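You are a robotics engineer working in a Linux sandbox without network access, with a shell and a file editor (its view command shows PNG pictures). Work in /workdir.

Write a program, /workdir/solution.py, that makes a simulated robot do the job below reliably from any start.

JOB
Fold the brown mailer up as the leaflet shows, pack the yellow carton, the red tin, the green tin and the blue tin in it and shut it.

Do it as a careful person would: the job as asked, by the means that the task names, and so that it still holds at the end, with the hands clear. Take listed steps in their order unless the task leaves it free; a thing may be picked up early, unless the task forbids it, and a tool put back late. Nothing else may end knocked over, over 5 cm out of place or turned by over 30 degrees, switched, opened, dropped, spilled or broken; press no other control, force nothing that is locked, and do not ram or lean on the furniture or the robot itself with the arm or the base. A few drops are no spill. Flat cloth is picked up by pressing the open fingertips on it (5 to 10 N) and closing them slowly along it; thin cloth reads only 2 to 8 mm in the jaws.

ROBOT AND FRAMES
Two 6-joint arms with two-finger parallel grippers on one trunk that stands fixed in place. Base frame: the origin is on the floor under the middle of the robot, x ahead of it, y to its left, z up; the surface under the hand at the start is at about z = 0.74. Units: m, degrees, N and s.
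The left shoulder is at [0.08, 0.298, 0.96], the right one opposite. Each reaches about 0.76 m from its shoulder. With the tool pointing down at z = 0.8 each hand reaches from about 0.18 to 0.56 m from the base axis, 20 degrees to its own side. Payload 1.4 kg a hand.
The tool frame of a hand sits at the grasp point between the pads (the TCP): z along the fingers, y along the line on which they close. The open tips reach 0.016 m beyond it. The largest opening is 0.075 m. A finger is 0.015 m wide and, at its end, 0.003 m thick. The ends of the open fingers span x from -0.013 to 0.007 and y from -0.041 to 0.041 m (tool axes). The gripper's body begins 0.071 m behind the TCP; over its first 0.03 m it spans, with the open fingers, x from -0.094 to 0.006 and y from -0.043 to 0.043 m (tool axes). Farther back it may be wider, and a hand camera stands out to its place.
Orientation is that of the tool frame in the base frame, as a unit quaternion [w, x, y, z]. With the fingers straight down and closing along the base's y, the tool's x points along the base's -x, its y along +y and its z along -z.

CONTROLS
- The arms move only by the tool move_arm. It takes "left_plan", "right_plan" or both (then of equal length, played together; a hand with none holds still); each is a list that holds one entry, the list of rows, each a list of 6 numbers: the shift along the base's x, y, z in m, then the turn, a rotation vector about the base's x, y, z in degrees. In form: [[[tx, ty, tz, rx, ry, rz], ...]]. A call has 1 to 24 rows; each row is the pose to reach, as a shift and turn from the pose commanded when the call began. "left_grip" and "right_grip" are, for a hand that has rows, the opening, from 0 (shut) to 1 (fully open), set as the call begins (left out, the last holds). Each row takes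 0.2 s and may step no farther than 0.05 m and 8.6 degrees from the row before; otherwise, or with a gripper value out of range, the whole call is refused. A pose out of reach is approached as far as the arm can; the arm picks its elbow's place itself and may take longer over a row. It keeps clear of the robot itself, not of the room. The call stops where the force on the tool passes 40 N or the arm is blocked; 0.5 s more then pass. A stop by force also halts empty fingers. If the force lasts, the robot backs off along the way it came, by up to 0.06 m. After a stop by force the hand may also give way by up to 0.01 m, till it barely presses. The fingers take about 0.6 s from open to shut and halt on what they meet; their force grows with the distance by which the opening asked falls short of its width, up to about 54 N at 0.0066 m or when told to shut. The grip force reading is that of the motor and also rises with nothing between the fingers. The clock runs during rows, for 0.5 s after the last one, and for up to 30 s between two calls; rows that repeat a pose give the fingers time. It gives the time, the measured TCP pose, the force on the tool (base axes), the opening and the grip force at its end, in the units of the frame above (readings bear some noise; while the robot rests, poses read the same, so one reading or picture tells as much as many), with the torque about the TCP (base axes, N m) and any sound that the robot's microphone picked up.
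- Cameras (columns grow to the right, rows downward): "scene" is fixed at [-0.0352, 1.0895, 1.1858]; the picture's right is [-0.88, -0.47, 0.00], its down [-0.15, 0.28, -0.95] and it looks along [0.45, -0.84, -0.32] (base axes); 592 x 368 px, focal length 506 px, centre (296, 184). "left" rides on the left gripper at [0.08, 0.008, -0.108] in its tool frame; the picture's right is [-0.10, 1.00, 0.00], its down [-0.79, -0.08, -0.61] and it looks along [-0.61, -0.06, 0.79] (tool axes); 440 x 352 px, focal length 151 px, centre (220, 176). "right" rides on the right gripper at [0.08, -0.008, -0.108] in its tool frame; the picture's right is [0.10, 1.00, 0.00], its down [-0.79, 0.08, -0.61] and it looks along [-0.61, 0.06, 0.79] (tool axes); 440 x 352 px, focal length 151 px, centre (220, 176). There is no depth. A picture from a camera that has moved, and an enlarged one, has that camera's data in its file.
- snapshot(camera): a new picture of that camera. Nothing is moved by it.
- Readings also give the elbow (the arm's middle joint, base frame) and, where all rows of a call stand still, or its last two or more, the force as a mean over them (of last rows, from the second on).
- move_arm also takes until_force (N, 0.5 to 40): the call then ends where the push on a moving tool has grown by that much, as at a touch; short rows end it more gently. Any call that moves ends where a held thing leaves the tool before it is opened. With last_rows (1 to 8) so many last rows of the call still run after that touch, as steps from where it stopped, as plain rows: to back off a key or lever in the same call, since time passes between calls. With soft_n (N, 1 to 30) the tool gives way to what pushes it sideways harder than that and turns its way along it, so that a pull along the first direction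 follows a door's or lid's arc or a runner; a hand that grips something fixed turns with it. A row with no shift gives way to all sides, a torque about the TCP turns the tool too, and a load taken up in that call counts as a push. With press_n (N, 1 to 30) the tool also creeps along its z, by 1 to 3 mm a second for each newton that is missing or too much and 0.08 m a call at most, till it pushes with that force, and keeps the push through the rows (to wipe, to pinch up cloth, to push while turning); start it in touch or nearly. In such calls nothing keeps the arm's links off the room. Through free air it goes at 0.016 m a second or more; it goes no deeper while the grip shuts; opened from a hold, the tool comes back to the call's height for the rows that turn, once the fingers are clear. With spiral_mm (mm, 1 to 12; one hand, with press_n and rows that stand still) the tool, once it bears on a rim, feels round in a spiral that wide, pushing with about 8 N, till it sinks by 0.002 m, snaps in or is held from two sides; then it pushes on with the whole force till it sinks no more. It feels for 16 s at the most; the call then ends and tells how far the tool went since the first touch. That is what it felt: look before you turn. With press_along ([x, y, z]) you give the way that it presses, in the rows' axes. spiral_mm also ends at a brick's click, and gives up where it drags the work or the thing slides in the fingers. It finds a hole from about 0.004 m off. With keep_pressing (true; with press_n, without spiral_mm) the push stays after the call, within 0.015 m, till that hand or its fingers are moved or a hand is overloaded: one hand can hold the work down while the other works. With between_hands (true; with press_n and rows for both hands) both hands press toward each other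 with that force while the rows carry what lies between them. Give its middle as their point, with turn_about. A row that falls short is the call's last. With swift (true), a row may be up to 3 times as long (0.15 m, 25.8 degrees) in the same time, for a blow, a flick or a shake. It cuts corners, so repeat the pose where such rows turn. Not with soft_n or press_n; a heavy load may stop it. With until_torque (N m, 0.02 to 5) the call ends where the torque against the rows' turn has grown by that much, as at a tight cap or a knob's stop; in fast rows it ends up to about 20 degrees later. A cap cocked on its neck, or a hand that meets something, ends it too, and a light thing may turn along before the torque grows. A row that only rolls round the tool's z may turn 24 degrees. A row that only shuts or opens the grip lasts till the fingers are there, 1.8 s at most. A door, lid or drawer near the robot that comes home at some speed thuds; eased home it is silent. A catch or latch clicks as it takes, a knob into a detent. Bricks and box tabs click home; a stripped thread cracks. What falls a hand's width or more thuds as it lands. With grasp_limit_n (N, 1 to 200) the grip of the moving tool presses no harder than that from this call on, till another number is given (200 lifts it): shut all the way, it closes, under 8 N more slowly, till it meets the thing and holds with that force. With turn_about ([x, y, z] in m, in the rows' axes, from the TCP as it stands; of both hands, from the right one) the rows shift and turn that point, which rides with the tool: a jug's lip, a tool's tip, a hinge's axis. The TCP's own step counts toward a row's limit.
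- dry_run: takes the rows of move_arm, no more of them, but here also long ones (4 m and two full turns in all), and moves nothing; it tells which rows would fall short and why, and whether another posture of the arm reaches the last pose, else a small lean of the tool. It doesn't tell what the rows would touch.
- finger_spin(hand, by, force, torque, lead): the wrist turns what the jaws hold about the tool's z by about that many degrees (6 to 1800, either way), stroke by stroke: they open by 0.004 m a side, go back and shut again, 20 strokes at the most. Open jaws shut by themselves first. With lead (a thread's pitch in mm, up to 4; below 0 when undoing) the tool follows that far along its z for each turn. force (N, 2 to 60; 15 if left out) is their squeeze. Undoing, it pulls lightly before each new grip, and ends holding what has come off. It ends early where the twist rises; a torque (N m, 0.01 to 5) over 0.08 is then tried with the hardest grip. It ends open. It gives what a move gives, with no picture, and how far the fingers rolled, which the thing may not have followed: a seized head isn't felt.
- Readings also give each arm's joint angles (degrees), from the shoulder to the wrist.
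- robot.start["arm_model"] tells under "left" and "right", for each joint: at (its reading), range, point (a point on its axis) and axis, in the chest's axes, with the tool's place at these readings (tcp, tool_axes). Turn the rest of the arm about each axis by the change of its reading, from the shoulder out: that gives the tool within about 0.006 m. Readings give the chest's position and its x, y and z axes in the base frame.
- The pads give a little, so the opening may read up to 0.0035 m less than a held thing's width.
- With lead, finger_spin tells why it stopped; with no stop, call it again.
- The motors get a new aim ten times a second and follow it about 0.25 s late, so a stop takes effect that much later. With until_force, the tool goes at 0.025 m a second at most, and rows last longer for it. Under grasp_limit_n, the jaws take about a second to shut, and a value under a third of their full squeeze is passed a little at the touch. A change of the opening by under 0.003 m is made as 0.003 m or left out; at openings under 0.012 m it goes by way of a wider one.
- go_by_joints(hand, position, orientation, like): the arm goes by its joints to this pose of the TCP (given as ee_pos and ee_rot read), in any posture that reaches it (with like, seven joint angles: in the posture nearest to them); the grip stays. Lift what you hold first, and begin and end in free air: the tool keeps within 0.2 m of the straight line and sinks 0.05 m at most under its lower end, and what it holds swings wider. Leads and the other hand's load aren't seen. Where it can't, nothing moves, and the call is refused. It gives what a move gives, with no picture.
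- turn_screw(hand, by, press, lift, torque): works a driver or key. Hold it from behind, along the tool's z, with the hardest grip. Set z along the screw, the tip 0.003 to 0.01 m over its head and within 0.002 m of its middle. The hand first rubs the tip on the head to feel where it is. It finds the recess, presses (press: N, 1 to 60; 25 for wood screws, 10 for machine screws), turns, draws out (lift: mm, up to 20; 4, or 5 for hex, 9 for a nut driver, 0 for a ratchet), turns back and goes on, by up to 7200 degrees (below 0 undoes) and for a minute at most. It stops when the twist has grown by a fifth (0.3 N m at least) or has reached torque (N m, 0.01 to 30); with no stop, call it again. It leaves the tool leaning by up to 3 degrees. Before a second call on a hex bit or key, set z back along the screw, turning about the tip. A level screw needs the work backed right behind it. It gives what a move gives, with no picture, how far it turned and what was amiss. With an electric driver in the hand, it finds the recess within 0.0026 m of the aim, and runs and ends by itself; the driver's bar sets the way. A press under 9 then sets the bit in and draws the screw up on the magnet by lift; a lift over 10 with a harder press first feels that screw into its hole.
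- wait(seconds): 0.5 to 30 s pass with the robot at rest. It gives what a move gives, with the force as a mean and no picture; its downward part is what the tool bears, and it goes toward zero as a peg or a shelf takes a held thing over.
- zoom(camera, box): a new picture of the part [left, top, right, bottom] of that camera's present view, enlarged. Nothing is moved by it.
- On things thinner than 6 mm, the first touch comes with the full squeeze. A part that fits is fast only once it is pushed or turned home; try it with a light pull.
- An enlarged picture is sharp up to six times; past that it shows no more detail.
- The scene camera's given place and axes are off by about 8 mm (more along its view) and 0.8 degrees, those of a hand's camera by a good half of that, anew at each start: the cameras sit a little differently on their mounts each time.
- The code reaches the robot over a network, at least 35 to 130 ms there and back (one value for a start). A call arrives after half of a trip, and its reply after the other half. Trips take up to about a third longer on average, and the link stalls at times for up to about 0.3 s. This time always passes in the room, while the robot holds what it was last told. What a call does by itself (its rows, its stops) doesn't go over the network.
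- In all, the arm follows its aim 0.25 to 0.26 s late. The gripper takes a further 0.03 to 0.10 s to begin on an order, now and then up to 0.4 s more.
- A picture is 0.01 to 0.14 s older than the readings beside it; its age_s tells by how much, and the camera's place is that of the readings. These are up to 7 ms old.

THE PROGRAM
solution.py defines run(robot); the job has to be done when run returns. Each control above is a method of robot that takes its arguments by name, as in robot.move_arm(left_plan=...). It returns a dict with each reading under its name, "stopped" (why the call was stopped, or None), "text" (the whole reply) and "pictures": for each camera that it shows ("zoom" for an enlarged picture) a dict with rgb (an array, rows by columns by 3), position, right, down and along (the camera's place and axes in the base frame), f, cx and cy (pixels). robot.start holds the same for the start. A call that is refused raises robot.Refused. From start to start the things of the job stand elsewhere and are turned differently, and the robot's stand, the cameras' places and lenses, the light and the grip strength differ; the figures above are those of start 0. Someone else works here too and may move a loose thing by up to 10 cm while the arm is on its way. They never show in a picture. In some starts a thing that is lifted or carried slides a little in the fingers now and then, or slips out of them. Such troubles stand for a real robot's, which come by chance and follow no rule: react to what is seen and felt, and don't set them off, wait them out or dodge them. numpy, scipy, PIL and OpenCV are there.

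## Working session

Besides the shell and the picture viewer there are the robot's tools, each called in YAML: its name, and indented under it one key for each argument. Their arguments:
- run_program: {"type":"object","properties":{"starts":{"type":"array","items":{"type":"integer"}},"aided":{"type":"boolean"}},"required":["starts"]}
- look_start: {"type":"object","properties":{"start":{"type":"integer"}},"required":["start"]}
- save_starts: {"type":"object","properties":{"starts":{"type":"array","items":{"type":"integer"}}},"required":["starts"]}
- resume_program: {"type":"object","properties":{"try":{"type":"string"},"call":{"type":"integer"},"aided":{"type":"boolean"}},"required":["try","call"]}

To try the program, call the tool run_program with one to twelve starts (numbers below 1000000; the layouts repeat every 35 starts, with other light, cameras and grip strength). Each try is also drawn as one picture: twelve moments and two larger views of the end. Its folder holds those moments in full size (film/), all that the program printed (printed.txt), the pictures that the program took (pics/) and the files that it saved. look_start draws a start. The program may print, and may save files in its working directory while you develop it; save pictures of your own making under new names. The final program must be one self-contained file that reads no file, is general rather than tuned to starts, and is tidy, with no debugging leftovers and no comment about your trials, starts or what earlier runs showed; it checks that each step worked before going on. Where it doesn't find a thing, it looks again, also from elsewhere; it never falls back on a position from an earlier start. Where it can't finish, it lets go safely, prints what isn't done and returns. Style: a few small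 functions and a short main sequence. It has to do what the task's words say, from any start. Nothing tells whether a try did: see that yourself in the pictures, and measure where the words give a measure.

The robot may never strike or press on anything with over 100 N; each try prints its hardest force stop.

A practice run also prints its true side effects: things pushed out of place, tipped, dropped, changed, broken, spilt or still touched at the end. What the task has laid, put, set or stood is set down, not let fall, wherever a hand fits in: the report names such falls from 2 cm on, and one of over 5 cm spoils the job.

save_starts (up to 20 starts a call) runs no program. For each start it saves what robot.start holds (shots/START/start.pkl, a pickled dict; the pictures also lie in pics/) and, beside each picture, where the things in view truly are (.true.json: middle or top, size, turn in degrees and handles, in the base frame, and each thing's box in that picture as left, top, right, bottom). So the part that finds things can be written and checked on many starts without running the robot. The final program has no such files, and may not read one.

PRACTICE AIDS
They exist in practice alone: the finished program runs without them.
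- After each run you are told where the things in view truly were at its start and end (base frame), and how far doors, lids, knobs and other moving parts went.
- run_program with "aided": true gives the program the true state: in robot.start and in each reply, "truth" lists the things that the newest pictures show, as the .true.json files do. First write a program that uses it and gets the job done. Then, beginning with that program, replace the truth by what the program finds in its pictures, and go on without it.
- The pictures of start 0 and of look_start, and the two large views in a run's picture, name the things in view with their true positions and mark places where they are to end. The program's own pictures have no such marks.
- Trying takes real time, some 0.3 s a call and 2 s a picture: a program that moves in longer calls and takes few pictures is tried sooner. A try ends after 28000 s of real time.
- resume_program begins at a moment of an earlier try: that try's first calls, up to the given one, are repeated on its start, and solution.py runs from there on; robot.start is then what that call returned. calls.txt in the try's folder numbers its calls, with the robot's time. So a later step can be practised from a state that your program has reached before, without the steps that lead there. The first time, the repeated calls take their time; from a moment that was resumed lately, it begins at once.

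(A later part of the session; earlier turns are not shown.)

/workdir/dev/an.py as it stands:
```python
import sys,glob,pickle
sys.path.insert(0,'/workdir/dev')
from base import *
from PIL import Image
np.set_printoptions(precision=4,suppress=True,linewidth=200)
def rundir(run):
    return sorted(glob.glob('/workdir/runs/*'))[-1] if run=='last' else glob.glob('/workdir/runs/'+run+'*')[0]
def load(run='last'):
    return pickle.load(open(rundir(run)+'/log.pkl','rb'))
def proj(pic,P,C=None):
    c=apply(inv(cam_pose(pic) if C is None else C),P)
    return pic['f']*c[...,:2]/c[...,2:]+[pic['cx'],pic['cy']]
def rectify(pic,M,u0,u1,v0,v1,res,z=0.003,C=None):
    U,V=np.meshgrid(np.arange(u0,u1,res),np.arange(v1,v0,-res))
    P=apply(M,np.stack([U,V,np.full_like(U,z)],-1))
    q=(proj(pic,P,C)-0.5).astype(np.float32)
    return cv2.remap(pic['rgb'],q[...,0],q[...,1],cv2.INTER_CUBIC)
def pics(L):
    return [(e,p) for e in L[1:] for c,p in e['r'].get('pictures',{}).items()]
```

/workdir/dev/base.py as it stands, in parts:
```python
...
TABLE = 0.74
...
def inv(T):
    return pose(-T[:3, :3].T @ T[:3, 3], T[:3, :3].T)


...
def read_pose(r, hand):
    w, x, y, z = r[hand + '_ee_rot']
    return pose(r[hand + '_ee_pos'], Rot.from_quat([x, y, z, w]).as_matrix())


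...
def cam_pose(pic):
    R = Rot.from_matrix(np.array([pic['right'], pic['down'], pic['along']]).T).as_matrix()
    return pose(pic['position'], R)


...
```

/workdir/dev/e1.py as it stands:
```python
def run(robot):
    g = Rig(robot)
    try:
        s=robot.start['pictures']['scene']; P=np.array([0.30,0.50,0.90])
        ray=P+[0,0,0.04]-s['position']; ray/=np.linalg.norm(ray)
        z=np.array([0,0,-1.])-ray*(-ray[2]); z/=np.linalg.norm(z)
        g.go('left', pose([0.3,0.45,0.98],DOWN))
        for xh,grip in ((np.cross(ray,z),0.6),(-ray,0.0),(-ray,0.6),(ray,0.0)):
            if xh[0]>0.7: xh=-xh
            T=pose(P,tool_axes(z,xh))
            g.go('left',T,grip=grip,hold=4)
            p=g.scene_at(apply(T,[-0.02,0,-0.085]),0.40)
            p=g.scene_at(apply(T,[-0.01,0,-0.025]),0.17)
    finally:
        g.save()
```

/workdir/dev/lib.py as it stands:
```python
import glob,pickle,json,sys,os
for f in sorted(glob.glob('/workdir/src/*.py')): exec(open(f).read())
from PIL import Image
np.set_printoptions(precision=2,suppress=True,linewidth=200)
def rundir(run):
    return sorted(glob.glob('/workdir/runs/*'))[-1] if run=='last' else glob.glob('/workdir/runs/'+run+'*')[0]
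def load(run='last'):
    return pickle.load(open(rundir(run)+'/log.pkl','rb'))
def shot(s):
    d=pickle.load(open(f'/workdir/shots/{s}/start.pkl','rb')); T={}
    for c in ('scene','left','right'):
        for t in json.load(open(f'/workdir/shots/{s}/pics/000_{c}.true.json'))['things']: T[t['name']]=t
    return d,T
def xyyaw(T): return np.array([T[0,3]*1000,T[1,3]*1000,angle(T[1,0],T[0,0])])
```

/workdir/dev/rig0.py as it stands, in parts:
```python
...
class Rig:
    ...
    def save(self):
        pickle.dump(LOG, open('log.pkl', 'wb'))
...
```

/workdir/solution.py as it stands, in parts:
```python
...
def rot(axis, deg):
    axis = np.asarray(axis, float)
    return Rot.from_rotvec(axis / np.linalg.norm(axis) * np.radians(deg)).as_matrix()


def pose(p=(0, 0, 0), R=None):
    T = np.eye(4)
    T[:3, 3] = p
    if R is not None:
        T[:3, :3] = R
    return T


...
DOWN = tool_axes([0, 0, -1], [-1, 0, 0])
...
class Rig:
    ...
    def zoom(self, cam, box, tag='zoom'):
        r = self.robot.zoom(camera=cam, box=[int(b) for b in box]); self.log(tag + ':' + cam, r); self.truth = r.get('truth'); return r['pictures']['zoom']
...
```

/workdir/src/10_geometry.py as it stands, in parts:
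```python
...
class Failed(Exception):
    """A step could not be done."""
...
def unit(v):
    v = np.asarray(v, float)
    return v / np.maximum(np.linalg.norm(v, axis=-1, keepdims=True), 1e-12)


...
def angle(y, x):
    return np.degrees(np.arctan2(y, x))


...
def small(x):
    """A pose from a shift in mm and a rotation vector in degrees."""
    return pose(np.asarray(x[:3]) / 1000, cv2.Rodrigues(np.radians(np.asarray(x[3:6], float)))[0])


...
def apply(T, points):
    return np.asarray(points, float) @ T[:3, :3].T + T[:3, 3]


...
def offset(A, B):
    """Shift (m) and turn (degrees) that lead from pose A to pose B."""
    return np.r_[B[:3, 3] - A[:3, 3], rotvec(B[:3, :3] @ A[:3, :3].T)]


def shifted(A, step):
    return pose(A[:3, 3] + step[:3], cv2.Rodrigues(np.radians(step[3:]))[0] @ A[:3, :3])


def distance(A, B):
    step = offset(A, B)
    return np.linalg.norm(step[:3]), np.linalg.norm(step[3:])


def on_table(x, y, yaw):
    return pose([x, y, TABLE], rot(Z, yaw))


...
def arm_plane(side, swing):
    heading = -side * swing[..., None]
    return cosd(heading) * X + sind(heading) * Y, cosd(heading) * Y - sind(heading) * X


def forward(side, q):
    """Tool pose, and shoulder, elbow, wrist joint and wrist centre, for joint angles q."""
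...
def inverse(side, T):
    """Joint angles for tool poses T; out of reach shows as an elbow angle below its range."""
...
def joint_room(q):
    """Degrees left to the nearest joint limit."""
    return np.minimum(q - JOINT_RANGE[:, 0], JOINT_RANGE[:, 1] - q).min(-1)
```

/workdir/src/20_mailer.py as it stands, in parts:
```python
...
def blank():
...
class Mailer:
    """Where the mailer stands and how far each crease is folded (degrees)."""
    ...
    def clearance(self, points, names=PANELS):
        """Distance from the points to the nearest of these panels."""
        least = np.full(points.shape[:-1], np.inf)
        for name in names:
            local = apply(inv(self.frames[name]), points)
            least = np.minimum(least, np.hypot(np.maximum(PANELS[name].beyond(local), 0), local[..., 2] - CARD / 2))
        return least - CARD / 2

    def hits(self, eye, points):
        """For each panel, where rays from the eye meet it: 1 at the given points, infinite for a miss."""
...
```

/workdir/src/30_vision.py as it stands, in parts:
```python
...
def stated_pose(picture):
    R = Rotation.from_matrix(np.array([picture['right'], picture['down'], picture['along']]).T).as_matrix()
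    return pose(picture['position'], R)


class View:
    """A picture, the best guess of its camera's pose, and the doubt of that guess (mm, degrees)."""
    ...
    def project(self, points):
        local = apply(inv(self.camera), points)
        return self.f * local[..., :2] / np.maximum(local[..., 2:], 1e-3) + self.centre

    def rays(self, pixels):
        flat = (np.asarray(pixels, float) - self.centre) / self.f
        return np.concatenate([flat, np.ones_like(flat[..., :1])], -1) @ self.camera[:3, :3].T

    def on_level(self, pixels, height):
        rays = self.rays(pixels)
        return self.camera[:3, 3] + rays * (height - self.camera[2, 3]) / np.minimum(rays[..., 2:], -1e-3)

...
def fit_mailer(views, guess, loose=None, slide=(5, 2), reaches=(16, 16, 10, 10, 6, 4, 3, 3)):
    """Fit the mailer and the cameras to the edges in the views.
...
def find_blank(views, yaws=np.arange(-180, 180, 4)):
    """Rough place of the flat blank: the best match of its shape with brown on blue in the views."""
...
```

run_program:
  starts: [4]
  aided: true

```text
start 4: the program ran to its end; ended at 20 s after 14 calls; force stops 0; side effects: none; picture: runs/007_start4/film.png
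truly, at the start (base frame, m): brown mailer middle [0.424, -0.016, 0.741], turned -122.0 degrees; yellow carton middle [0.609, -0.336, 0.751], turned 12.0 degrees; brown mailer inside top [0.428, -0.018, 0.743], turned -122.0 degrees; red tin middle [0.519, 0.417, 0.75], turned 119.0 degrees; green tin middle [0.523, 0.294, 0.75], turned 30.0 degrees; blue tin middle [0.473, -0.329, 0.75], turned 128.0 degrees; brown mailer front wall middle [0.343, 0.036, 0.741], turned to 0.0 degrees (shut 90.0, open 0.0); brown mailer left front ear middle [0.413, 0.144, 0.741], turned to -0.0 degrees (shut 90.0, open 0.0); brown mailer right front ear middle [0.275, -0.074, 0.741], turned to -0.0 degrees (shut 90.0, open 0.0); brown mailer left outer wall middle [0.497, 0.099, 0.741], turned to 0.0 degrees (shut 90.0, open 0.0); brown mailer left wall top middle [0.516, 0.129, 0.741], turned to 0.0 degrees (shut 90.0, open 0.0); brown mailer right outer wall middle [0.351, -0.131, 0.741], turned to 0.0 degrees (shut 90.0, open 0.0); brown mailer left inner wall middle [0.535, 0.159, 0.741], turned to 0.0 degrees (shut 90.0, open 0.0); brown mailer back wall middle [0.506, -0.068, 0.741], turned to -0.0 degrees (shut 90.0, open 0.0); brown mailer right wall top middle [0.332, -0.161, 0.741], turned to 0.0 degrees (shut 90.0, open 0.0); brown mailer left back ear middle [0.574, 0.042, 0.741], turned to 0.0 degrees (shut 90.0, open 0.0)
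truly, at the end (base frame, m): brown mailer middle [0.424, -0.016, 0.741], turned -122.0 degrees; yellow carton middle [0.609, -0.336, 0.751], turned 12.0 degrees; brown mailer inside top [0.428, -0.018, 0.743], turned -122.0 degrees; red tin middle [0.519, 0.417, 0.75], turned 119.0 degrees; green tin middle [0.523, 0.294, 0.75], turned 30.0 degrees; blue tin middle [0.473, -0.329, 0.75], turned 128.0 degrees; brown mailer right inner wall middle [0.313, -0.191, 0.741], turned to 0.0 degrees (shut 90.0, open 0.0); brown mailer right wall top middle [0.332, -0.161, 0.741], turned to 0.0 degrees (shut 90.0, open 0.0); brown mailer left front ear middle [0.413, 0.144, 0.741], turned to -0.0 degrees (shut 90.0, open 0.0); brown mailer right back ear middle [0.436, -0.176, 0.741], turned to 0.0 degrees (shut 90.0, open 0.0); brown mailer right outer wall middle [0.351, -0.131, 0.741], turned to 0.0 degrees (shut 90.0, open 0.0); brown mailer right lid wing middle [0.525, -0.217, 0.741], turned to 0.0 degrees (shut 90.0, open 0.0); brown mailer left inner wall middle [0.535, 0.159, 0.741], turned to 0.0 degrees (shut 90.0, open 0.0)
truly, parts that move: brown mailer front wall turns from 90 (shut) to 0 (open) degrees: 0 at the start, 0 to 0 on the way, 0 at the end; brown mailer left front ear turns from 90 (shut) to 0 (open) degrees: -0 at the start, -0 to -0 on the way, -0 at the end; brown mailer right front ear turns from 90 (shut) to 0 (open) degrees: -0 at the start, -0 to -0 on the way, -0 at the end; brown mailer left outer wall turns from 90 (shut) to 0 (open) degrees: 0 at the start, 0 to 0 on the way, 0 at the end; brown mailer left wall top turns from 90 (shut) to 0 (open) degrees: 0 at the start, 0 to 0 on the way, 0 at the end; brown mailer right outer wall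 turns from 90 (shut) to 0 (open) degrees: 0 at the start, 0 to 0 on the way, 0 at the end; brown mailer left inner wall turns from 90 (shut) to 0 (open) degrees: 0 at the start, 0 to 0 on the way, 0 at the end; brown mailer back wall turns from 90 (shut) to 0 (open) degrees: -0 at the start, -0 to -0 on the way, -0 at the end
```

```bash
cd /workdir; cat > dev/t.py <<'E'
from an import *
P=pics(load('last')); ims=[]
for k,(e,p) in enumerate(P):
    T=read_pose(e['last'],'left'); im=np.clip(p['rgb'].astype(float)**0.8*3.6,0,255).astype(np.uint8).copy()
    d=apply(inv(cam_pose(p)),T[:3,3])[2]; px=p['f']/d*0.01; print(k,'px per cm',px)
    for i in range(11): cv2.line(im,(int(10+i*px),355),(int(10+i*px),367),(255,0,0))
    ims.append(im)
Image.fromarray(np.vstack([np.hstack(ims[0:6:2]),np.hstack(ims[1:6:2])])).save('/tmp/a.png')
E
python3 dev/t.py
```

```text
0 px per cm 15.13673928931202
1 px per cm 34.786548211416346
2 px per cm 15.615549155838629
3 px per cm 35.53602550481711
4 px per cm 15.625167010325523
5 px per cm 35.55791268399583
6 px per cm 14.55138010004475
7 px per cm 34.24486572843653
```

View /tmp/a.png

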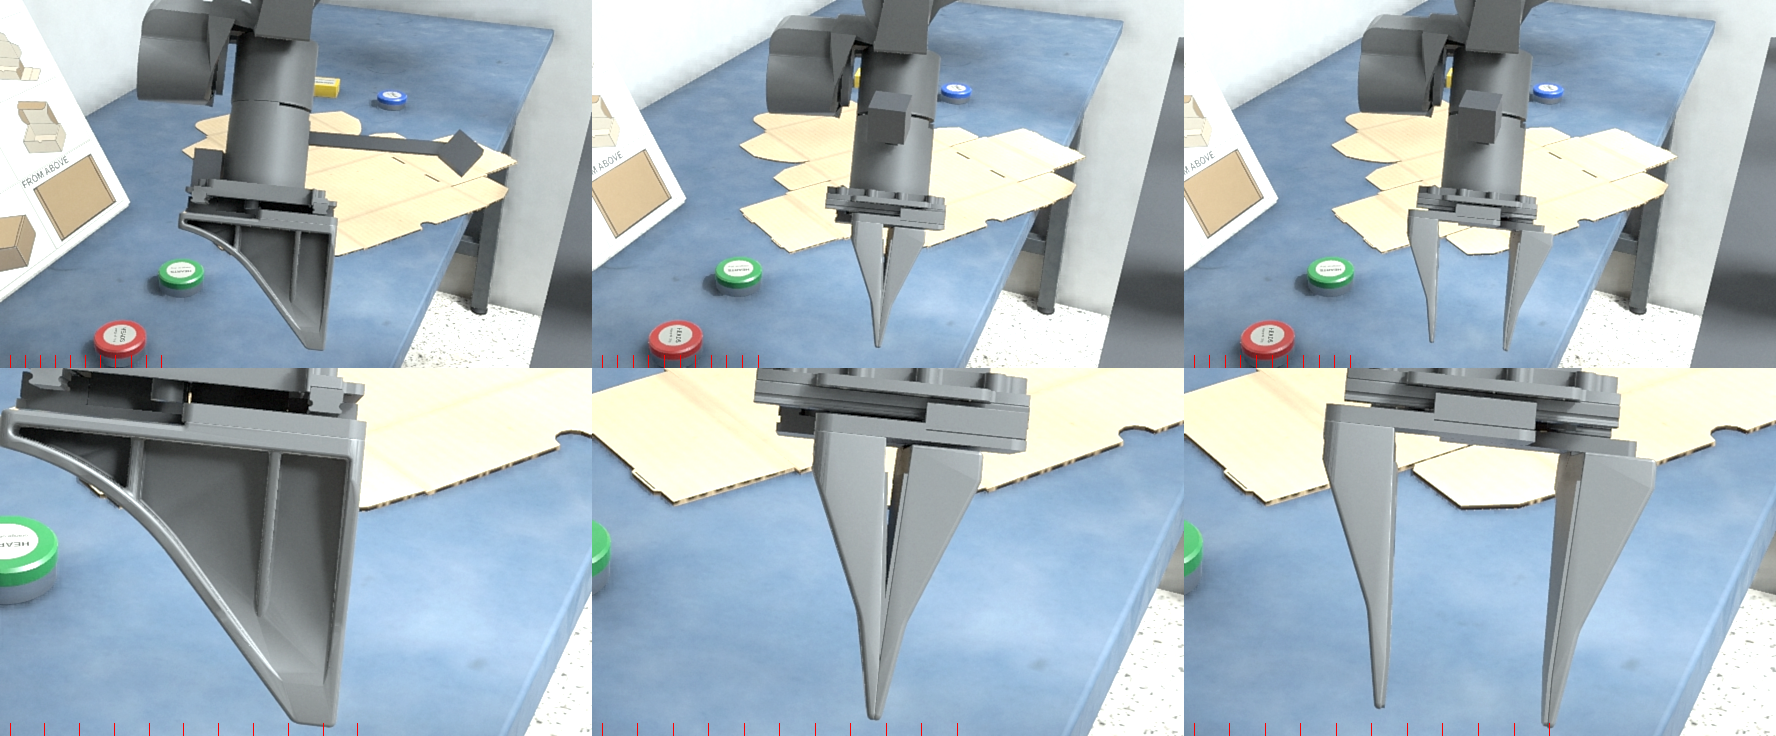

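```bash
cd /workdir; cat > dev/t2.py <<'E'
from lib import *
def cal(s):
    d,T=shot(s); m=T['brown mailer']; M=Mailer(on_table(*m['centre'][:2],m['yaw']+90))
    V=[View(d['pictures'][c],doubt=(8,0.8) if c=='scene' else (15,4)) for c in ('left','right','scene')]
    for v in V: fit_mailer([v],M,slide=(.01,.01),reaches=(25,25,16,8,8,6,4,3,3))
    return d,T,M,V
d,T,M,V=cal(0); v=V[2]
for z in (0.86,0.87,0.88): print(z,v.on_level(np.array([[1413,695],[1150,757],[1692,872],[1655,562]])/3,z)*1000)
for z in (0.81,0.82,0.83):print(z,v.on_level(np.array([[1145,870]])/3,z)*1000)
print(v.on_level(np.array([[188,1050],[738,728]])/3,0.74)*1000)
for z in (0.98,1.0,1.02):print(z,v.on_level(np.array([[555,335]])/3,z)*1000)
ims=[]
for s in range(20):
    d,T,M,V=cal(s)
    g=np.stack(np.meshgrid(np.arange(0.95,0.0,-0.003),np.arange(0.7,-0.48,-0.003),TABLE,indexing='ij'),-1)[:,:,0]
    q=V[2].project(g).astype(np.float32); im=cv2.remap(d['pictures']['scene']['rgb'],q[...,0],q[...,1],cv2.INTER_LINEAR)
    for x in np.arange(0.1,0.95,0.1): cv2.line(im,(0,int((0.95-x)/0.003)),(10,int((0.95-x)/0.003)),(255,255,0))
    for y in (0.3,-0.3,0): cv2.circle(im,(int((0.7-y)/0.003),int((0.95-0.06)/0.003)),3,(255,255,0))
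    for n in ('red tin','green tin','blue tin','yellow carton'): cv2.circle(im,(int((0.7-T[n]['centre'][1])/0.003),int((0.95-T[n]['centre'][0])/0.003)),8,(255,255,255))
    cv2.putText(im,str(s),(20,20),0,0.6,(255,0,0),2); ims.append(im)
Image.fromarray(np.vstack([np.hstack(ims[i:i+5]) for i in range(0,20,5)])).save('/tmp/a.png')
E
python3 dev/t2.py
```

```text
0.86 [[ 59.69 305.29 860.  ]
 [160.98 441.85 860.  ]
 [-75.88 441.67 860.  ]
 [-46.81   2.04 860.  ]]
0.87 [[ 56.76 329.25 870.  ]
 [154.98 461.68 870.  ]
 [-74.71 461.5  870.  ]
 [-46.52  35.18 870.  ]]
0.88 [[ 53.82 353.21 880.  ]
 [148.98 481.51 880.  ]
 [-73.55 481.34 880.  ]
 [-46.23  68.32 880.  ]]
0.81 [[153.91 462.64 810.  ]]
0.82 [[148.88 479.31 820.  ]]
0.83 [[143.86 495.99 830.  ]]
[[538.15 713.33 740.  ]
 [502.   292.11 740.  ]]
0.98 [[727.23 187.94 980.  ]]
1.0 [[ 654.58  274.34 1000.  ]]
1.02 [[ 581.92  360.75 1020.  ]]
```

View /tmp/a.png

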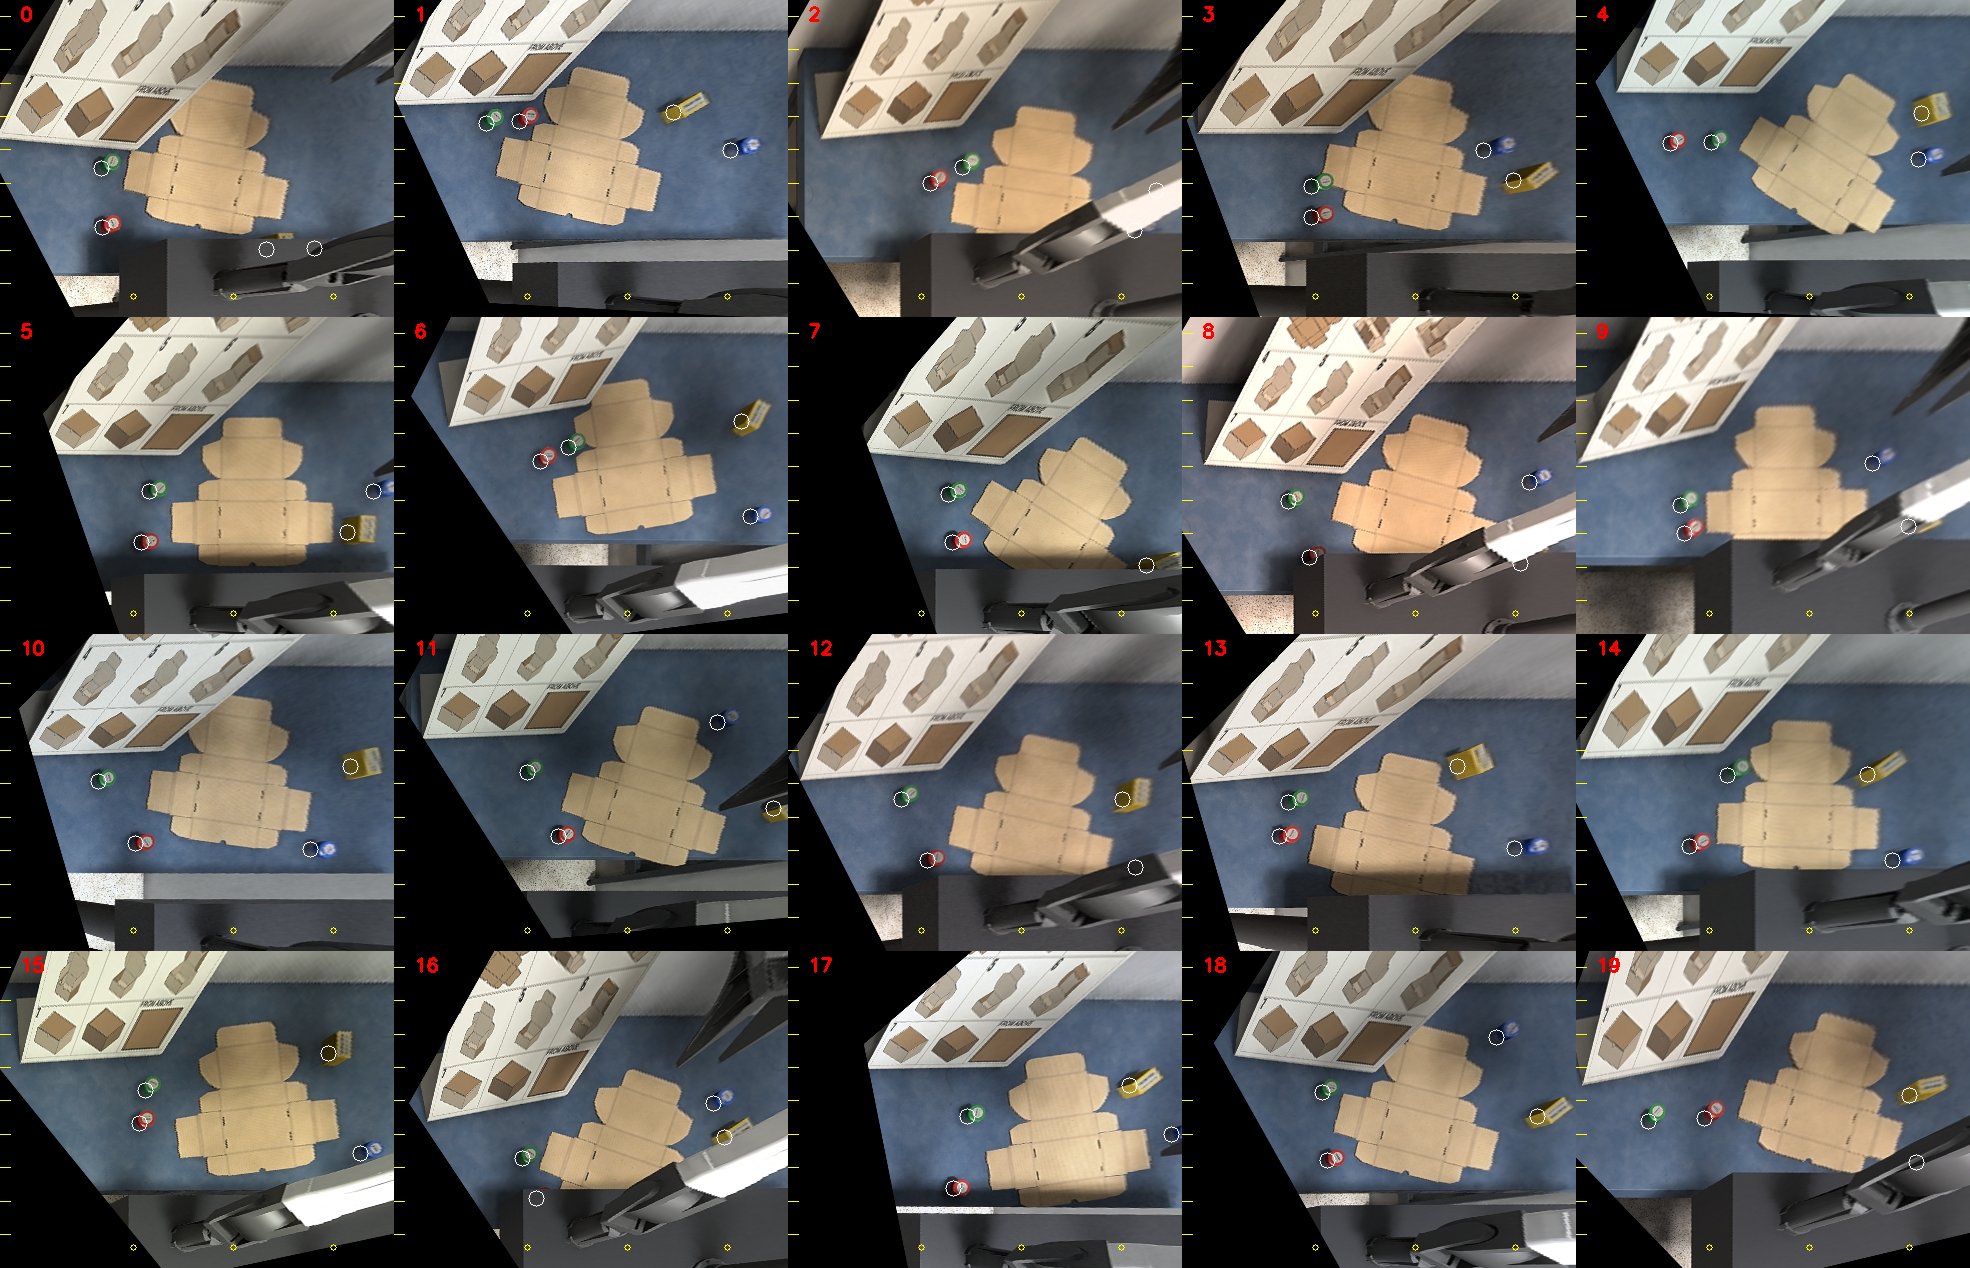

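```bash
cd /workdir; cat > src/40_arm.py <<'E'


# ---------------------------------------------------------------- one arm: its true pose and the room it takes

TIP = np.array([0, 0, 0.016])
FULL_GAP = 0.075


def finger_balls():
    """Balls (x, y, z, radius) that fill one finger, with its pad on y = 0."""
    balls = []
    for up, thick, wide in [(2, 4, 13), (6, 4, 17), (10, 4, 20), (15, 5, 25), (20, 5, 29), (26, 6, 34), (33, 8, 40),
                            (42, 12, 48), (53, 17, 60), (68, 22, 95)]:
        count = int(np.ceil((wide - thick) / max(thick, 5))) + 1
        balls += [(x, max(thick / 2 - 1, 0), 16 - up, thick / 2) for x in np.linspace(6 - thick / 2, 6 - wide + thick / 2, count)]
    return np.array(balls) / 1000


FINGER = finger_balls()
HAND = np.array([(x, y, -76, 14) for x in (-8, -32, -56, -80) for y in (-26, 0, 26)]
                + [(-44, 0, z, 31) for z in (-105, -135, -165)] + [(-80, 0, -100, 16), (90, 0, -120, 22)]
                + [(x, 0, -120, 11) for x in (0, 20, 40, 60)]) / 1000


def hand_balls(gap):
    finger = FINGER + [0, gap / 2, 0, 0]
    return np.vstack([finger, finger * [1, -1, 1, 1], HAND])


class Arm:
    """The motors' readings of an arm, and the corrections that turn them into its true pose."""

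    def __init__(self, name, start):
        self.name, self.side = name, SIDE[name]
        self.read(start)
        self.command = self.reading
        self.mount = inv(self.reading) @ stated_pose(start['pictures'][name])
        self.eye = self.mount
        self.errors = np.zeros(18)
        self.nudge = np.zeros(6)
        self.lag = np.zeros(3)

    def read(self, reply):
        w, x, y, z = reply[self.name + '_ee_rot']
        self.reading = pose(reply[self.name + '_ee_pos'], Rotation.from_quat([x, y, z, w]).as_matrix())
        self.q = inverse(self.side, self.reading)
        self.gap = reply[self.name + '_finger_gap']
        self.force = np.array(reply[self.name + '_wrist_force'])

    def ends(self, errors):
        """Corrections at the shoulder and at the hand."""
        shoulder = pose([0.06, 0.3 * self.side, 0.96])
        return shoulder @ small(errors[6:12]) @ inv(shoulder), small(errors[12:]) @ self.mount @ inv(self.eye)

    def tool_at(self, q, errors=None):
        errors = self.errors if errors is None else errors
        base, hand = self.ends(errors)
        return pose(self.nudge[:3]) @ base @ forward(self.side, q + errors[:6])[0] @ hand

    def joints_for(self, tools):
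        base, hand = self.ends(self.errors)
        return inverse(self.side, inv(base) @ pose(-self.nudge[:3]) @ tools @ inv(hand)) - self.errors[:6]

    @property
    def tool(self):
        return self.tool_at(self.q)

    @property
    def camera(self):
        return self.tool @ self.eye

    def balls(self, q, gap=None):
        """Centres and radii of balls that fill the hand and the arm at joint angles q."""
        tools, joints = self.tool_at(q), forward(self.side, q + self.errors[:6])[1]
        hand = hand_balls(self.gap if gap is None else gap)
        centres = [hand[:, :3] @ np.swapaxes(tools[..., :3, :3], -1, -2) + tools[..., None, :3, 3]]
        radii = [hand[:, 3]]
        for i, (count, radius) in enumerate([(5, 0.042), (7, 0.037), (2, 0.035)]):
            share = np.linspace(0, 1, count, endpoint=False)[:, None]
            centres.append(joints[..., i, None, :] * (1 - share) + joints[..., i + 1, None, :] * share)
            radii.append([radius] * count)
        motor = unit(np.cross(joints[..., 3, :] - joints[..., 2, :], arm_plane(self.side, q[..., 0])[1]))
        centres.append((joints[..., 3, :] + 0.052 * motor)[..., None, :])
        return np.concatenate(centres, -2), np.concatenate(radii + [[0.038]])


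def box_distance(points, low, high):
    return np.linalg.norm(np.maximum(np.maximum(np.array(low) - points, points - np.array(high)), 0), axis=-1)


def ball_gaps(first, second):
    """Least gap between each posture's balls and a second, fixed set of balls."""
    (centres, radii), (others, sizes) = first, second
    square = dot(centres, centres)[..., None] + dot(others, others) - 2 * centres @ others.T
    return (np.sqrt(np.maximum(square, 0)) - sizes - radii[:, None]).min((-1, -2))


def coarse(balls):
    """The same balls without most of the small ones in the fingers."""
    centres, radii = balls
    keep = (radii > 0.005) | (np.arange(len(radii)) % 4 == 0)
    return centres[..., keep, :], np.maximum(radii[keep], 0.006)
E
cat > src/50_cell.py <<'E'


# ---------------------------------------------------------------- both arms in the room

LEAFLET_WIDTH, LEAFLET_HEIGHT, LEAFLET_LEAN = 0.425, 0.27, 0.13


class Cell:
    """The robot and what it knows of the table."""

    def __init__(self, robot):
        self.robot = robot
        self.arms = {name: Arm(name, robot.start) for name in SIDE}
        self.scene = View(robot.start['pictures']['scene'], doubt=(8, 0.8))
        self.mailer, self.leaflet, self.items = None, None, {}
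        self.random = np.random.default_rng(0)

    def other(self, arm):
        return self.arms[OTHER[arm.name]]

    def fixed_gaps(self, balls):
        """Least gap of each posture to the robot's plate and post, the leaflet and the things on the table."""
        centres, radii = balls
        gaps = np.minimum(box_distance(centres, (-0.08, -0.44, 0.8), (0.16, 0.44, 0.86)),
                          box_distance(centres, (-0.08, -0.03, 0.8), (-0.01, 0.03, 2))) - 0.006
        if self.leaflet is not None:
            x, y, z = np.moveaxis(apply(inv(self.leaflet), centres), -1, 0)
            face = (z * LEAFLET_LEAN - x * LEAFLET_HEIGHT) / np.hypot(LEAFLET_LEAN, LEAFLET_HEIGHT)
            gaps = np.minimum(gaps, np.max([face, -y, y - LEAFLET_WIDTH, z - LEAFLET_HEIGHT], 0) - 0.005)
        for item in self.items.values():
            gaps = np.minimum(gaps, item.distance(centres))
        return (gaps - radii).min(-1)

    def gaps(self, arm, q, gap=None):
        """Least gap of each posture to anything, the table, the mailer and the other arm included."""
        centres, radii = balls = arm.balls(q, gap)
        other = self.other(arm)
        gaps = np.minimum(centres[..., 2] - TABLE, self.mailer.clearance(centres)) - radii
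        return np.min([gaps.min(-1), self.fixed_gaps(balls), ball_gaps(coarse(balls), coarse(other.balls(other.q))) - 0.01], 0)

    def play(self, arm, joints, grip=None, **options):
        """Send postures as rows. Returns why the arm stopped early, or None."""
        rows = forward(arm.side, joints)[0]
        rows[:, :3, 3] += arm.lag
        if grip is not None:
            options[arm.name + '_grip'] = grip / FULL_GAP
        steps, last = [], arm.command
        for row in rows:
            shift, turn = distance(last, row)
            count = int(max(shift / 0.048, turn / 8.3)) + 1
            steps += [shifted(last, offset(last, row) * (i + 1) / count) for i in range(count)]
            last = row
        for first in range(0, len(steps), 24):
            part = steps[first:first + 24]
            reply = self.robot.move_arm(**{arm.name + '_plan': [[offset(arm.command, row).tolist() for row in part]]}, **options)
            self.note(reply)
            why = reply['stopped'] or next((line for line in reply['text'].split('\n') if 'out of reach' in line), None)
            arm.command = arm.reading if why else part[-1]
            if why:
                arm.lag = np.zeros(3)
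                return why
        return None

    def note(self, reply):
        self.reply = reply
        for arm in self.arms.values():
            arm.read(reply)

    def follow(self, arm, tools, pace=0.005, rest=1, **options):
        """Move the tool through these true poses on straight lines, by pace a row."""
        rows, last = [], arm.tool_at(inverse(arm.side, pose(-arm.lag) @ arm.command))
        for tool in tools:
            shift, turn = distance(last, tool)
            count = max(int(np.ceil(max(shift / pace, turn / min(pace * 800, 7)))), 1)
            rows += [shifted(last, offset(last, tool) * (i + 1) / count) for i in range(count)]
            last = tool
        return self.play(arm, arm.joints_for(np.array(rows + rows[-1:] * rest)), **options)

    def settle(self, arm, tool, within=0.0008):
        """In free air, take out what the soft joints stay behind their aim."""
        for _ in range(3):
            miss = tool[:3, 3] - arm.tool[:3, 3]
            if np.linalg.norm(miss) < within:
                break
            arm.lag = np.clip(arm.lag + miss, -0.008, 0.008)
            self.follow(arm, [tool])

    def route(self, arm, goal, gap=None, room=0.02):
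        """Postures that lead to the goal posture clear of everything, or None."""
        start = arm.q
        near = np.minimum(self.gaps(arm, np.array([start, goal]), gap) - 0.002, room)

        def line(a, b):
            return np.linspace(a, b, int(np.abs(b - a).max() / 1.5) + 2)

        def free(a, b):
            q = line(a, b)
            need = np.min([near[i] + 0.001 * np.abs(q - end).max(1) for i, end in enumerate((start, goal))], 0)
            return all((self.gaps(arm, q[i::3], gap) >= np.minimum(need[i::3], room)).all() for i in range(min(3, len(q))))

        corners = search_route(start, goal, free, self.random)
        return corners and np.vstack([line(a, b)[1:] for a, b in zip(corners, corners[1:])])

    def travel(self, arm, tool, grip=None, exact=False):
        """Bring the tool to a true pose through free air."""
        goal = arm.joints_for(tool)
        for _ in range(3):
            joints = self.route(arm, goal, None if grip is None else max(grip, arm.gap))
            if joints is None:
                break
            arm.lag = np.zeros(3)
            why = self.play(arm, np.vstack([joints[2::3], goal, goal]), grip)
            if not why:
                return self.settle(arm, tool) if exact else None
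            print('on the way:', why)
        raise Failed(f'the {arm.name} hand finds no free way')

    def park(self, arm):
        self.travel(arm, pose([0.27, 0.36 * arm.side, 0.98], rot(Y, -10) @ DOWN))

    def view(self, arm, box=None, doubt=(1.5, 0.2)):
        if box is None:
            return View(self.robot.snapshot(camera=arm.name)['pictures'][arm.name], arm.camera, doubt)
        return View(self.robot.zoom(camera=arm.name, box=[int(b) for b in box])['pictures']['zoom'], arm.camera, doubt)


def search_route(start, goal, free, random):
    """Corners of a free way between two postures: two random trees grow till they meet."""
    if free(start, goal):
        return [start, goal]
    trees = [[[start]], [[goal]]]
    for turn in range(600):
        grown, facing = trees[turn % 2], trees[1 - turn % 2]
        aim = start + random.random() * (goal - start) + random.normal(0, 1, 6) * [25, 25, 25, 25, 20, 30]
        aim = np.clip(aim - [0, 15, 0, 0, 0, 0], JOINT_RANGE[:, 0] + [5, 5, 35, 5, 20, 5], JOINT_RANGE[:, 1] - 5)
        branch = min(grown, key=lambda way: np.linalg.norm(way[-1] - aim))
        step = branch[-1] + (aim - branch[-1]) * min(1, random.choice([8, 25, 50]) / np.linalg.norm(aim - branch[-1]))
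        if not free(branch[-1], step):
            continue
        grown.append(branch + [step])
        meeting = min(facing, key=lambda way: np.linalg.norm(way[-1] - step))
        if free(step, meeting[-1]):
            corners = (grown[-1] + meeting[::-1])[::1 - 2 * (turn % 2)]
            short = [0]
            while short[-1] < len(corners) - 1:
                short.append(next(j for j in range(len(corners) - 1, short[-1], -1)
                                  if j == short[-1] + 1 or free(corners[short[-1]], corners[j])))
            return [corners[i] for i in short]
    return None
E
cat > src/60_calibrate.py <<'E'


# ---------------------------------------------------------------- learning where the hands truly are

FINGERTIP = np.array([0.005, 0.0383, 0.0155])
ERROR_SIZES = np.array([2, 2, 2, 3, 3, 3, 8, 8, 8, 1, 1, 1, 8, 8, 8, 0.5, 0.5, 0.5])


def calibration_postures(cell, arm, count):
    """Postures, as unlike each other as may be, from which the hand's camera sees much of the flat blank."""
    draw = cell.random.uniform
    tools = np.array([cell.mailer.place @ pose([draw(-0.08, 0.15), draw(-0.08, 0.18) * arm.side, draw(0.1, 0.19)],
                                               rot(Y, draw(-30, 25)) @ rot(X, draw(-45, 15) * arm.side)
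                                               @ rot(Z, draw(-100, 100)) @ DOWN) for _ in range(1500)])
    joints = arm.joints_for(tools)
    local = inv(tools @ arm.eye) @ cell.mailer.place @ np.c_[EDGE_POINT[~EDGE_CREASE], np.ones((~EDGE_CREASE).sum())].T
    seen = ((np.abs(local[:, 0]) < 1.3 * local[:, 2]) & (local[:, 1] > -local[:, 2]) & (local[:, 1] < 0)).mean(1)
    joints = joints[(joint_room(joints) > 8) & (joints[:, 2] > 40) & (seen > 0.4)][:200]
    joints = joints[cell.gaps(arm, joints) > 0.05]
    chosen = [joints[np.linalg.norm(joints - arm.q, axis=1).argmin()]]
    while len(chosen) < count:
        chosen.append(joints[np.linalg.norm((joints[:, None] - chosen) * [2, 1, 1, 1, 1.5, 0.6], axis=2).min(1).argmax()])
    ordered = [chosen.pop(0)]
    while chosen:
        ordered.append(chosen.pop(int(np.abs(np.array(chosen) - ordered[-1]).max(1).argmin())))
    return ordered


def fit_arms(cell, sightings):
    """Fit both arms' errors and the blank's place to sightings (arm, joints, camera pose on the blank)."""
    arms, guess = list(cell.arms.values()), cell.mailer.place

    def place(x):
        return shifted(guess, np.r_[x[:2] / 1000, 0, 0, 0, x[2]])

    def misses(x):
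        errors = dict(zip(arms, x[3:].reshape(2, -1)))
        rows = [offset(arm.tool_at(q, errors[arm]), place(x) @ camera @ inv(arm.eye)) * np.repeat([1000, 7], 3)
                for arm, q, camera in sightings]
        return np.r_[np.ravel(rows), x[:3] / 30, x[3:] / np.tile(ERROR_SIZES, 2)]

    fit = least_squares(misses, np.r_[0, 0, 0, arms[0].errors, arms[1].errors], loss='soft_l1', f_scale=2, max_nfev=12)
    for arm, errors in zip(arms, fit.x[3:].reshape(2, -1)):
        arm.errors = errors
    cell.mailer = Mailer(place(fit.x))
    return np.median(np.abs(fit.fun[:6 * len(sightings)]))


def fingertip_in(view, expected):
    """The pixel of the dark fingertip that points up in the picture near the expected pixel."""
    grey = view.rgb.mean(2)
    finger = (np.abs(view.warmth) < 0.1) & (grey < 130)
    _, labels, stats, _ = cv2.connectedComponentsWithStats(cv2.morphologyEx(finger.astype(np.uint8), cv2.MORPH_OPEN, np.ones((3, 3))))
    bottom = labels[-2][labels[-2] > 0]
    if not len(bottom):
        return None
    rows, columns = np.nonzero(labels == np.bincount(bottom).argmax())
    top, middle = rows.min(), int(columns[rows <= rows.min() + 4].mean())
    if np.hypot(middle - expected[0], top - expected[1]) > 100 or top < 12 or not 20 < middle < grey.shape[1] - 20:
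        return None
    patch = grey[top - 10:top + 12, middle - 16:middle + 17]
    bright, dark = np.median(patch[:5]), np.median(patch[-5:, 14:19])
    if bright < dark + 40:
        return None
    cover = np.clip((bright - patch) / (bright - dark) * 1.6 - 0.3, 0, 1)
    depth = cover.sum(0).max()
    end = cover[len(cover) - int(depth):][:6].sum(0)
    return np.array([middle - 16 + end @ np.arange(len(end)) / end.sum(), top + 11.5 - depth])


def find_fingertips(cell, arm):
    """Correct the camera's place on the hand by where it sees the open fingertips against the card."""
    tips, found = FINGERTIP * [[1, 1, 1], [1, -1, 1]], []
    for tip in tips:
        local = apply(inv(arm.mount), tip)
        u, v = 151 * local[:2] / local[2] + [220, 176]
        view = cell.view(arm, [u - 40, v - 32, u + 40, v + 32])
        view.camera = arm.mount
        pixel = fingertip_in(view, view.project(tip))
        if pixel is None:
            return False
        found.append(unit(view.rays(pixel)))
    aside = [np.eye(3) - np.outer(ray, ray) for ray in found]
    arm.eye = pose(np.linalg.solve(sum(aside), sum(a @ tip for a, tip in zip(aside, tips))), arm.mount[:3, :3])
    return True


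def tips_over_card(cell, arm):
    for tip in FINGERTIP * [[1, 1, 1], [1, -1, 1]]:
        around = apply(arm.tool, tip + 0.012 * np.array([X, -X, Y, -Y]))
        if np.isinf(cell.mailer.hits(arm.camera[:3, 3], around).min(1)).any():
            return False
    return True


def calibrate(cell):
    """Look at the flat blank from many postures, and so learn the errors of both arms and of the scene camera."""
    sightings = []
    for arm in cell.arms.values():
        cell.park(cell.other(arm))
        tips_found = False
        for q in calibration_postures(cell, arm, 9):
            cell.travel(arm, arm.tool_at(q), FULL_GAP)
            view = cell.view(arm, doubt=(15, 4))
            rough = find_blank([view], angle(*cell.mailer.place[[1, 0], 0]) + np.arange(-10, 11, 2))[0]
            if fit_mailer([view], rough, slide=(0.01, 0.01)).agree > 100:
                sightings.append((arm, arm.q, inv(rough.place) @ view.camera))
                scatter = fit_arms(cell, sightings)
            if not tips_found and tips_over_card(cell, arm):
                tips_found = find_fingertips(cell, arm)
        print(arm.name, tips_found, len(sightings), scatter, arm.errors, (arm.eye - arm.mount)[:3, 3] * 1000)
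    fit_mailer([cell.scene], cell.mailer, slide=(0.01, 0.01), reaches=(25, 25, 16, 8, 8, 6, 4, 3, 3))
    cell.sightings = sightings
E
cat > dev/harness.py <<'E'


import pickle, time, traceback, os
np.set_printoptions(precision=1, suppress=True, linewidth=200)
LOG = []
TRUE_NAMES = {'front wall': 'front', 'back wall': 'back', 'lid': 'lid'}
for _s in SIDE:
    TRUE_NAMES.update({_s + ' front ear': _s + ' front ear', _s + ' back ear': _s + ' back ear', _s + ' lid wing': _s + ' wing',
                       _s + ' outer wall': _s + ' outer', _s + ' wall top': _s + ' top', _s + ' inner wall': _s + ' inner'})
def short(n): return ''.join(w[0] for w in n.split()).upper() if ' ' in n else n
def true_angles(truth):
    return {TRUE_NAMES.get(t['name'][13:], 'tuck'): t['now'] for t in truth or [] if 'now' in t}
def xyyaw(T): return np.array([T[0, 3] * 1000, T[1, 3] * 1000, angle(T[1, 0], T[0, 0])])
def fmt(a, least=1.5): return ' '.join(f'{short(k)}={v:.0f}' for k, v in a.items() if abs(v) > least)
class Spy:
    def __init__(self, robot):
        self._r, self.start, self.Refused, self.n, self.cell, self.truth = robot, robot.start, robot.Refused, 0, None, None
    def __getattr__(self, name):
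        def call(**kw):
            r = getattr(self._r, name)(**kw); self.n += 1
            if r.get('pictures'): self.truth = r.get('truth')
            c = self.cell
            for line in r['text'].split('\n'):
                if any(w in line for w in ('click', 'thud', 'crack', 'sound', 'heard')): print('   SOUND', self.n, line)
            e = dict(n=self.n, name=name, kw=kw, r=dict(r))
            if c is not None and r.get('pictures') and c.mailer is not None:
                e['tools'] = {h: a.tool for h, a in c.arms.items()}; e['cams'] = {h: a.camera for h, a in c.arms.items()}; e['cams']['scene'] = c.scene.camera
                e['mailer'] = (c.mailer.place, dict(c.mailer.angles)); e['q'] = {h: a.q for h, a in c.arms.items()}
            LOG.append(e)
            return r
        return call
def state_of(cell):
    return dict(arms={h: dict(a.__dict__) for h, a in cell.arms.items()}, n=cell.robot.n, mailer=(cell.mailer.place, cell.mailer.angles),
                scene=dict(cell.scene.__dict__), items={k: dict(v.__dict__) for k, v in cell.items.items()},
                rest={k: v for k, v in cell.__dict__.items() if k not in ('robot', 'arms', 'scene', 'mailer', 'items', 'sightings')})
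def mark(cell, name):
    pickle.dump(state_of(cell), open(f'state_{name}.pkl', 'wb')); print(f'== {name}: call {cell.robot.n}')
def restore(spy, path):
    s = pickle.load(open(path, 'rb')); cell = Cell.__new__(Cell); cell.__dict__.update(s['rest']); cell.robot = spy; spy.n = s['n']
    def make(cls, d):
        o = cls.__new__(cls); o.__dict__.update(d); return o
    cell.arms = {h: make(Arm, d) for h, d in s['arms'].items()}; cell.scene = make(View, s['scene']); cell.mailer = Mailer(*s['mailer'])
    cell.items = {k: make(Item, d) for k, d in s['items'].items()}; spy.cell = cell
    return cell
def scene_zoom(cell, p=None, width=0.42):
    s = cell.scene; p = cell.mailer.place[:3, 3] + [0, 0, 0.04] if p is None else p
    u, v = s.project(p); w = s.f * width / apply(inv(s.camera), p)[2] / 2; h = w * 368 / 592
    u = np.clip(u, w, 592 - w); v = np.clip(v, h, 368 - h)
    return View(cell.robot.zoom(camera='scene', box=[int(u - w), int(v - h), int(u + w), int(v + h)])['pictures']['zoom'], s.camera, (0.3, 0.03))
def true_place(truth):
    m = [t for t in truth or [] if t['name'] == 'brown mailer']
    return (np.array([m[0]['centre'][0] * 1000, m[0]['centre'][1] * 1000, (m[0]['yaw'] + 270) % 360 - 180, m[0]['centre'][2] * 1000, m[0]['tilt']])) if m else None
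def peek(cell, tag, p=None, width=0.42):
    v = scene_zoom(cell, p, width); t = cell.robot.truth
    print(f'[{cell.robot.n}] {tag}: {true_place(t)} {fmt(true_angles(t))}')
    return v
def run(robot):
    spy = Spy(robot)
    try:
        experiment(spy)
    except Exception:
        traceback.print_exc(limit=-4); print(traceback.format_exc(limit=-4))
    finally:
        pickle.dump(LOG, open('log.pkl', 'wb'))
E
cat > dev/mk.sh <<'E'
#!/bin/bash
cd /workdir; cat src/[1-8]*.py dev/harness.py dev/${1:-e1}.py > solution.py; python3 -m py_compile solution.py
E
chmod +x dev/mk.sh
cat > dev/e1.py <<'E'
def experiment(spy):
    cell = spy.cell = Cell(spy)
    cell.mailer = find_blank([View(spy.start['pictures'][c]) for c in ('left', 'right', 'scene')])[0]
    t=time.time()
    calibrate(cell)
    print(time.time()-t, xyyaw(cell.mailer.place), true_place(spy.start['truth']))
    mark(cell,'cal')
    M=cell.mailer.place
    for arm in list(cell.arms.values())[::-1]:
        cell.park(cell.other(arm))
        for R in (DOWN, rot(Y,-30)@DOWN, rot(Y,20)@DOWN, rot(X,-30*arm.side)@DOWN):
            p=apply(M,[-0.0,0.06*arm.side,CARD])
            T=pose(p-R@TIP,R)
            cell.travel(arm,pose([0,0,0.03])@T,0,exact=True)
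            v=cell.view(arm,doubt=(3,0.3)); F=fit_mailer([v],cell.mailer,slide=(.01,.01),reaches=(8,6,4,3,3))
            d=(v.camera@inv(arm.eye)-arm.tool)[:3,3]*1000
            why=cell.follow(arm,[pose([0,0,-0.012])@T],until_force=5,pace=0.003)
            v=cell.view(arm,doubt=(3,0.3)); F=fit_mailer([v],cell.mailer,slide=(.01,.01),reaches=(8,6,4,3,3)); T1=v.camera@inv(arm.eye)
            print(arm.name,'look',d,'tip model',(apply(arm.tool,TIP)-p)*1000,'seen',(apply(T1,TIP)-p)*1000,F.agree,arm.force,why and why[:20])
            cell.follow(arm,[pose([0,0,0.03])@T],pace=0.02)
E
dev/mk.sh
```

```text
(no output)
```

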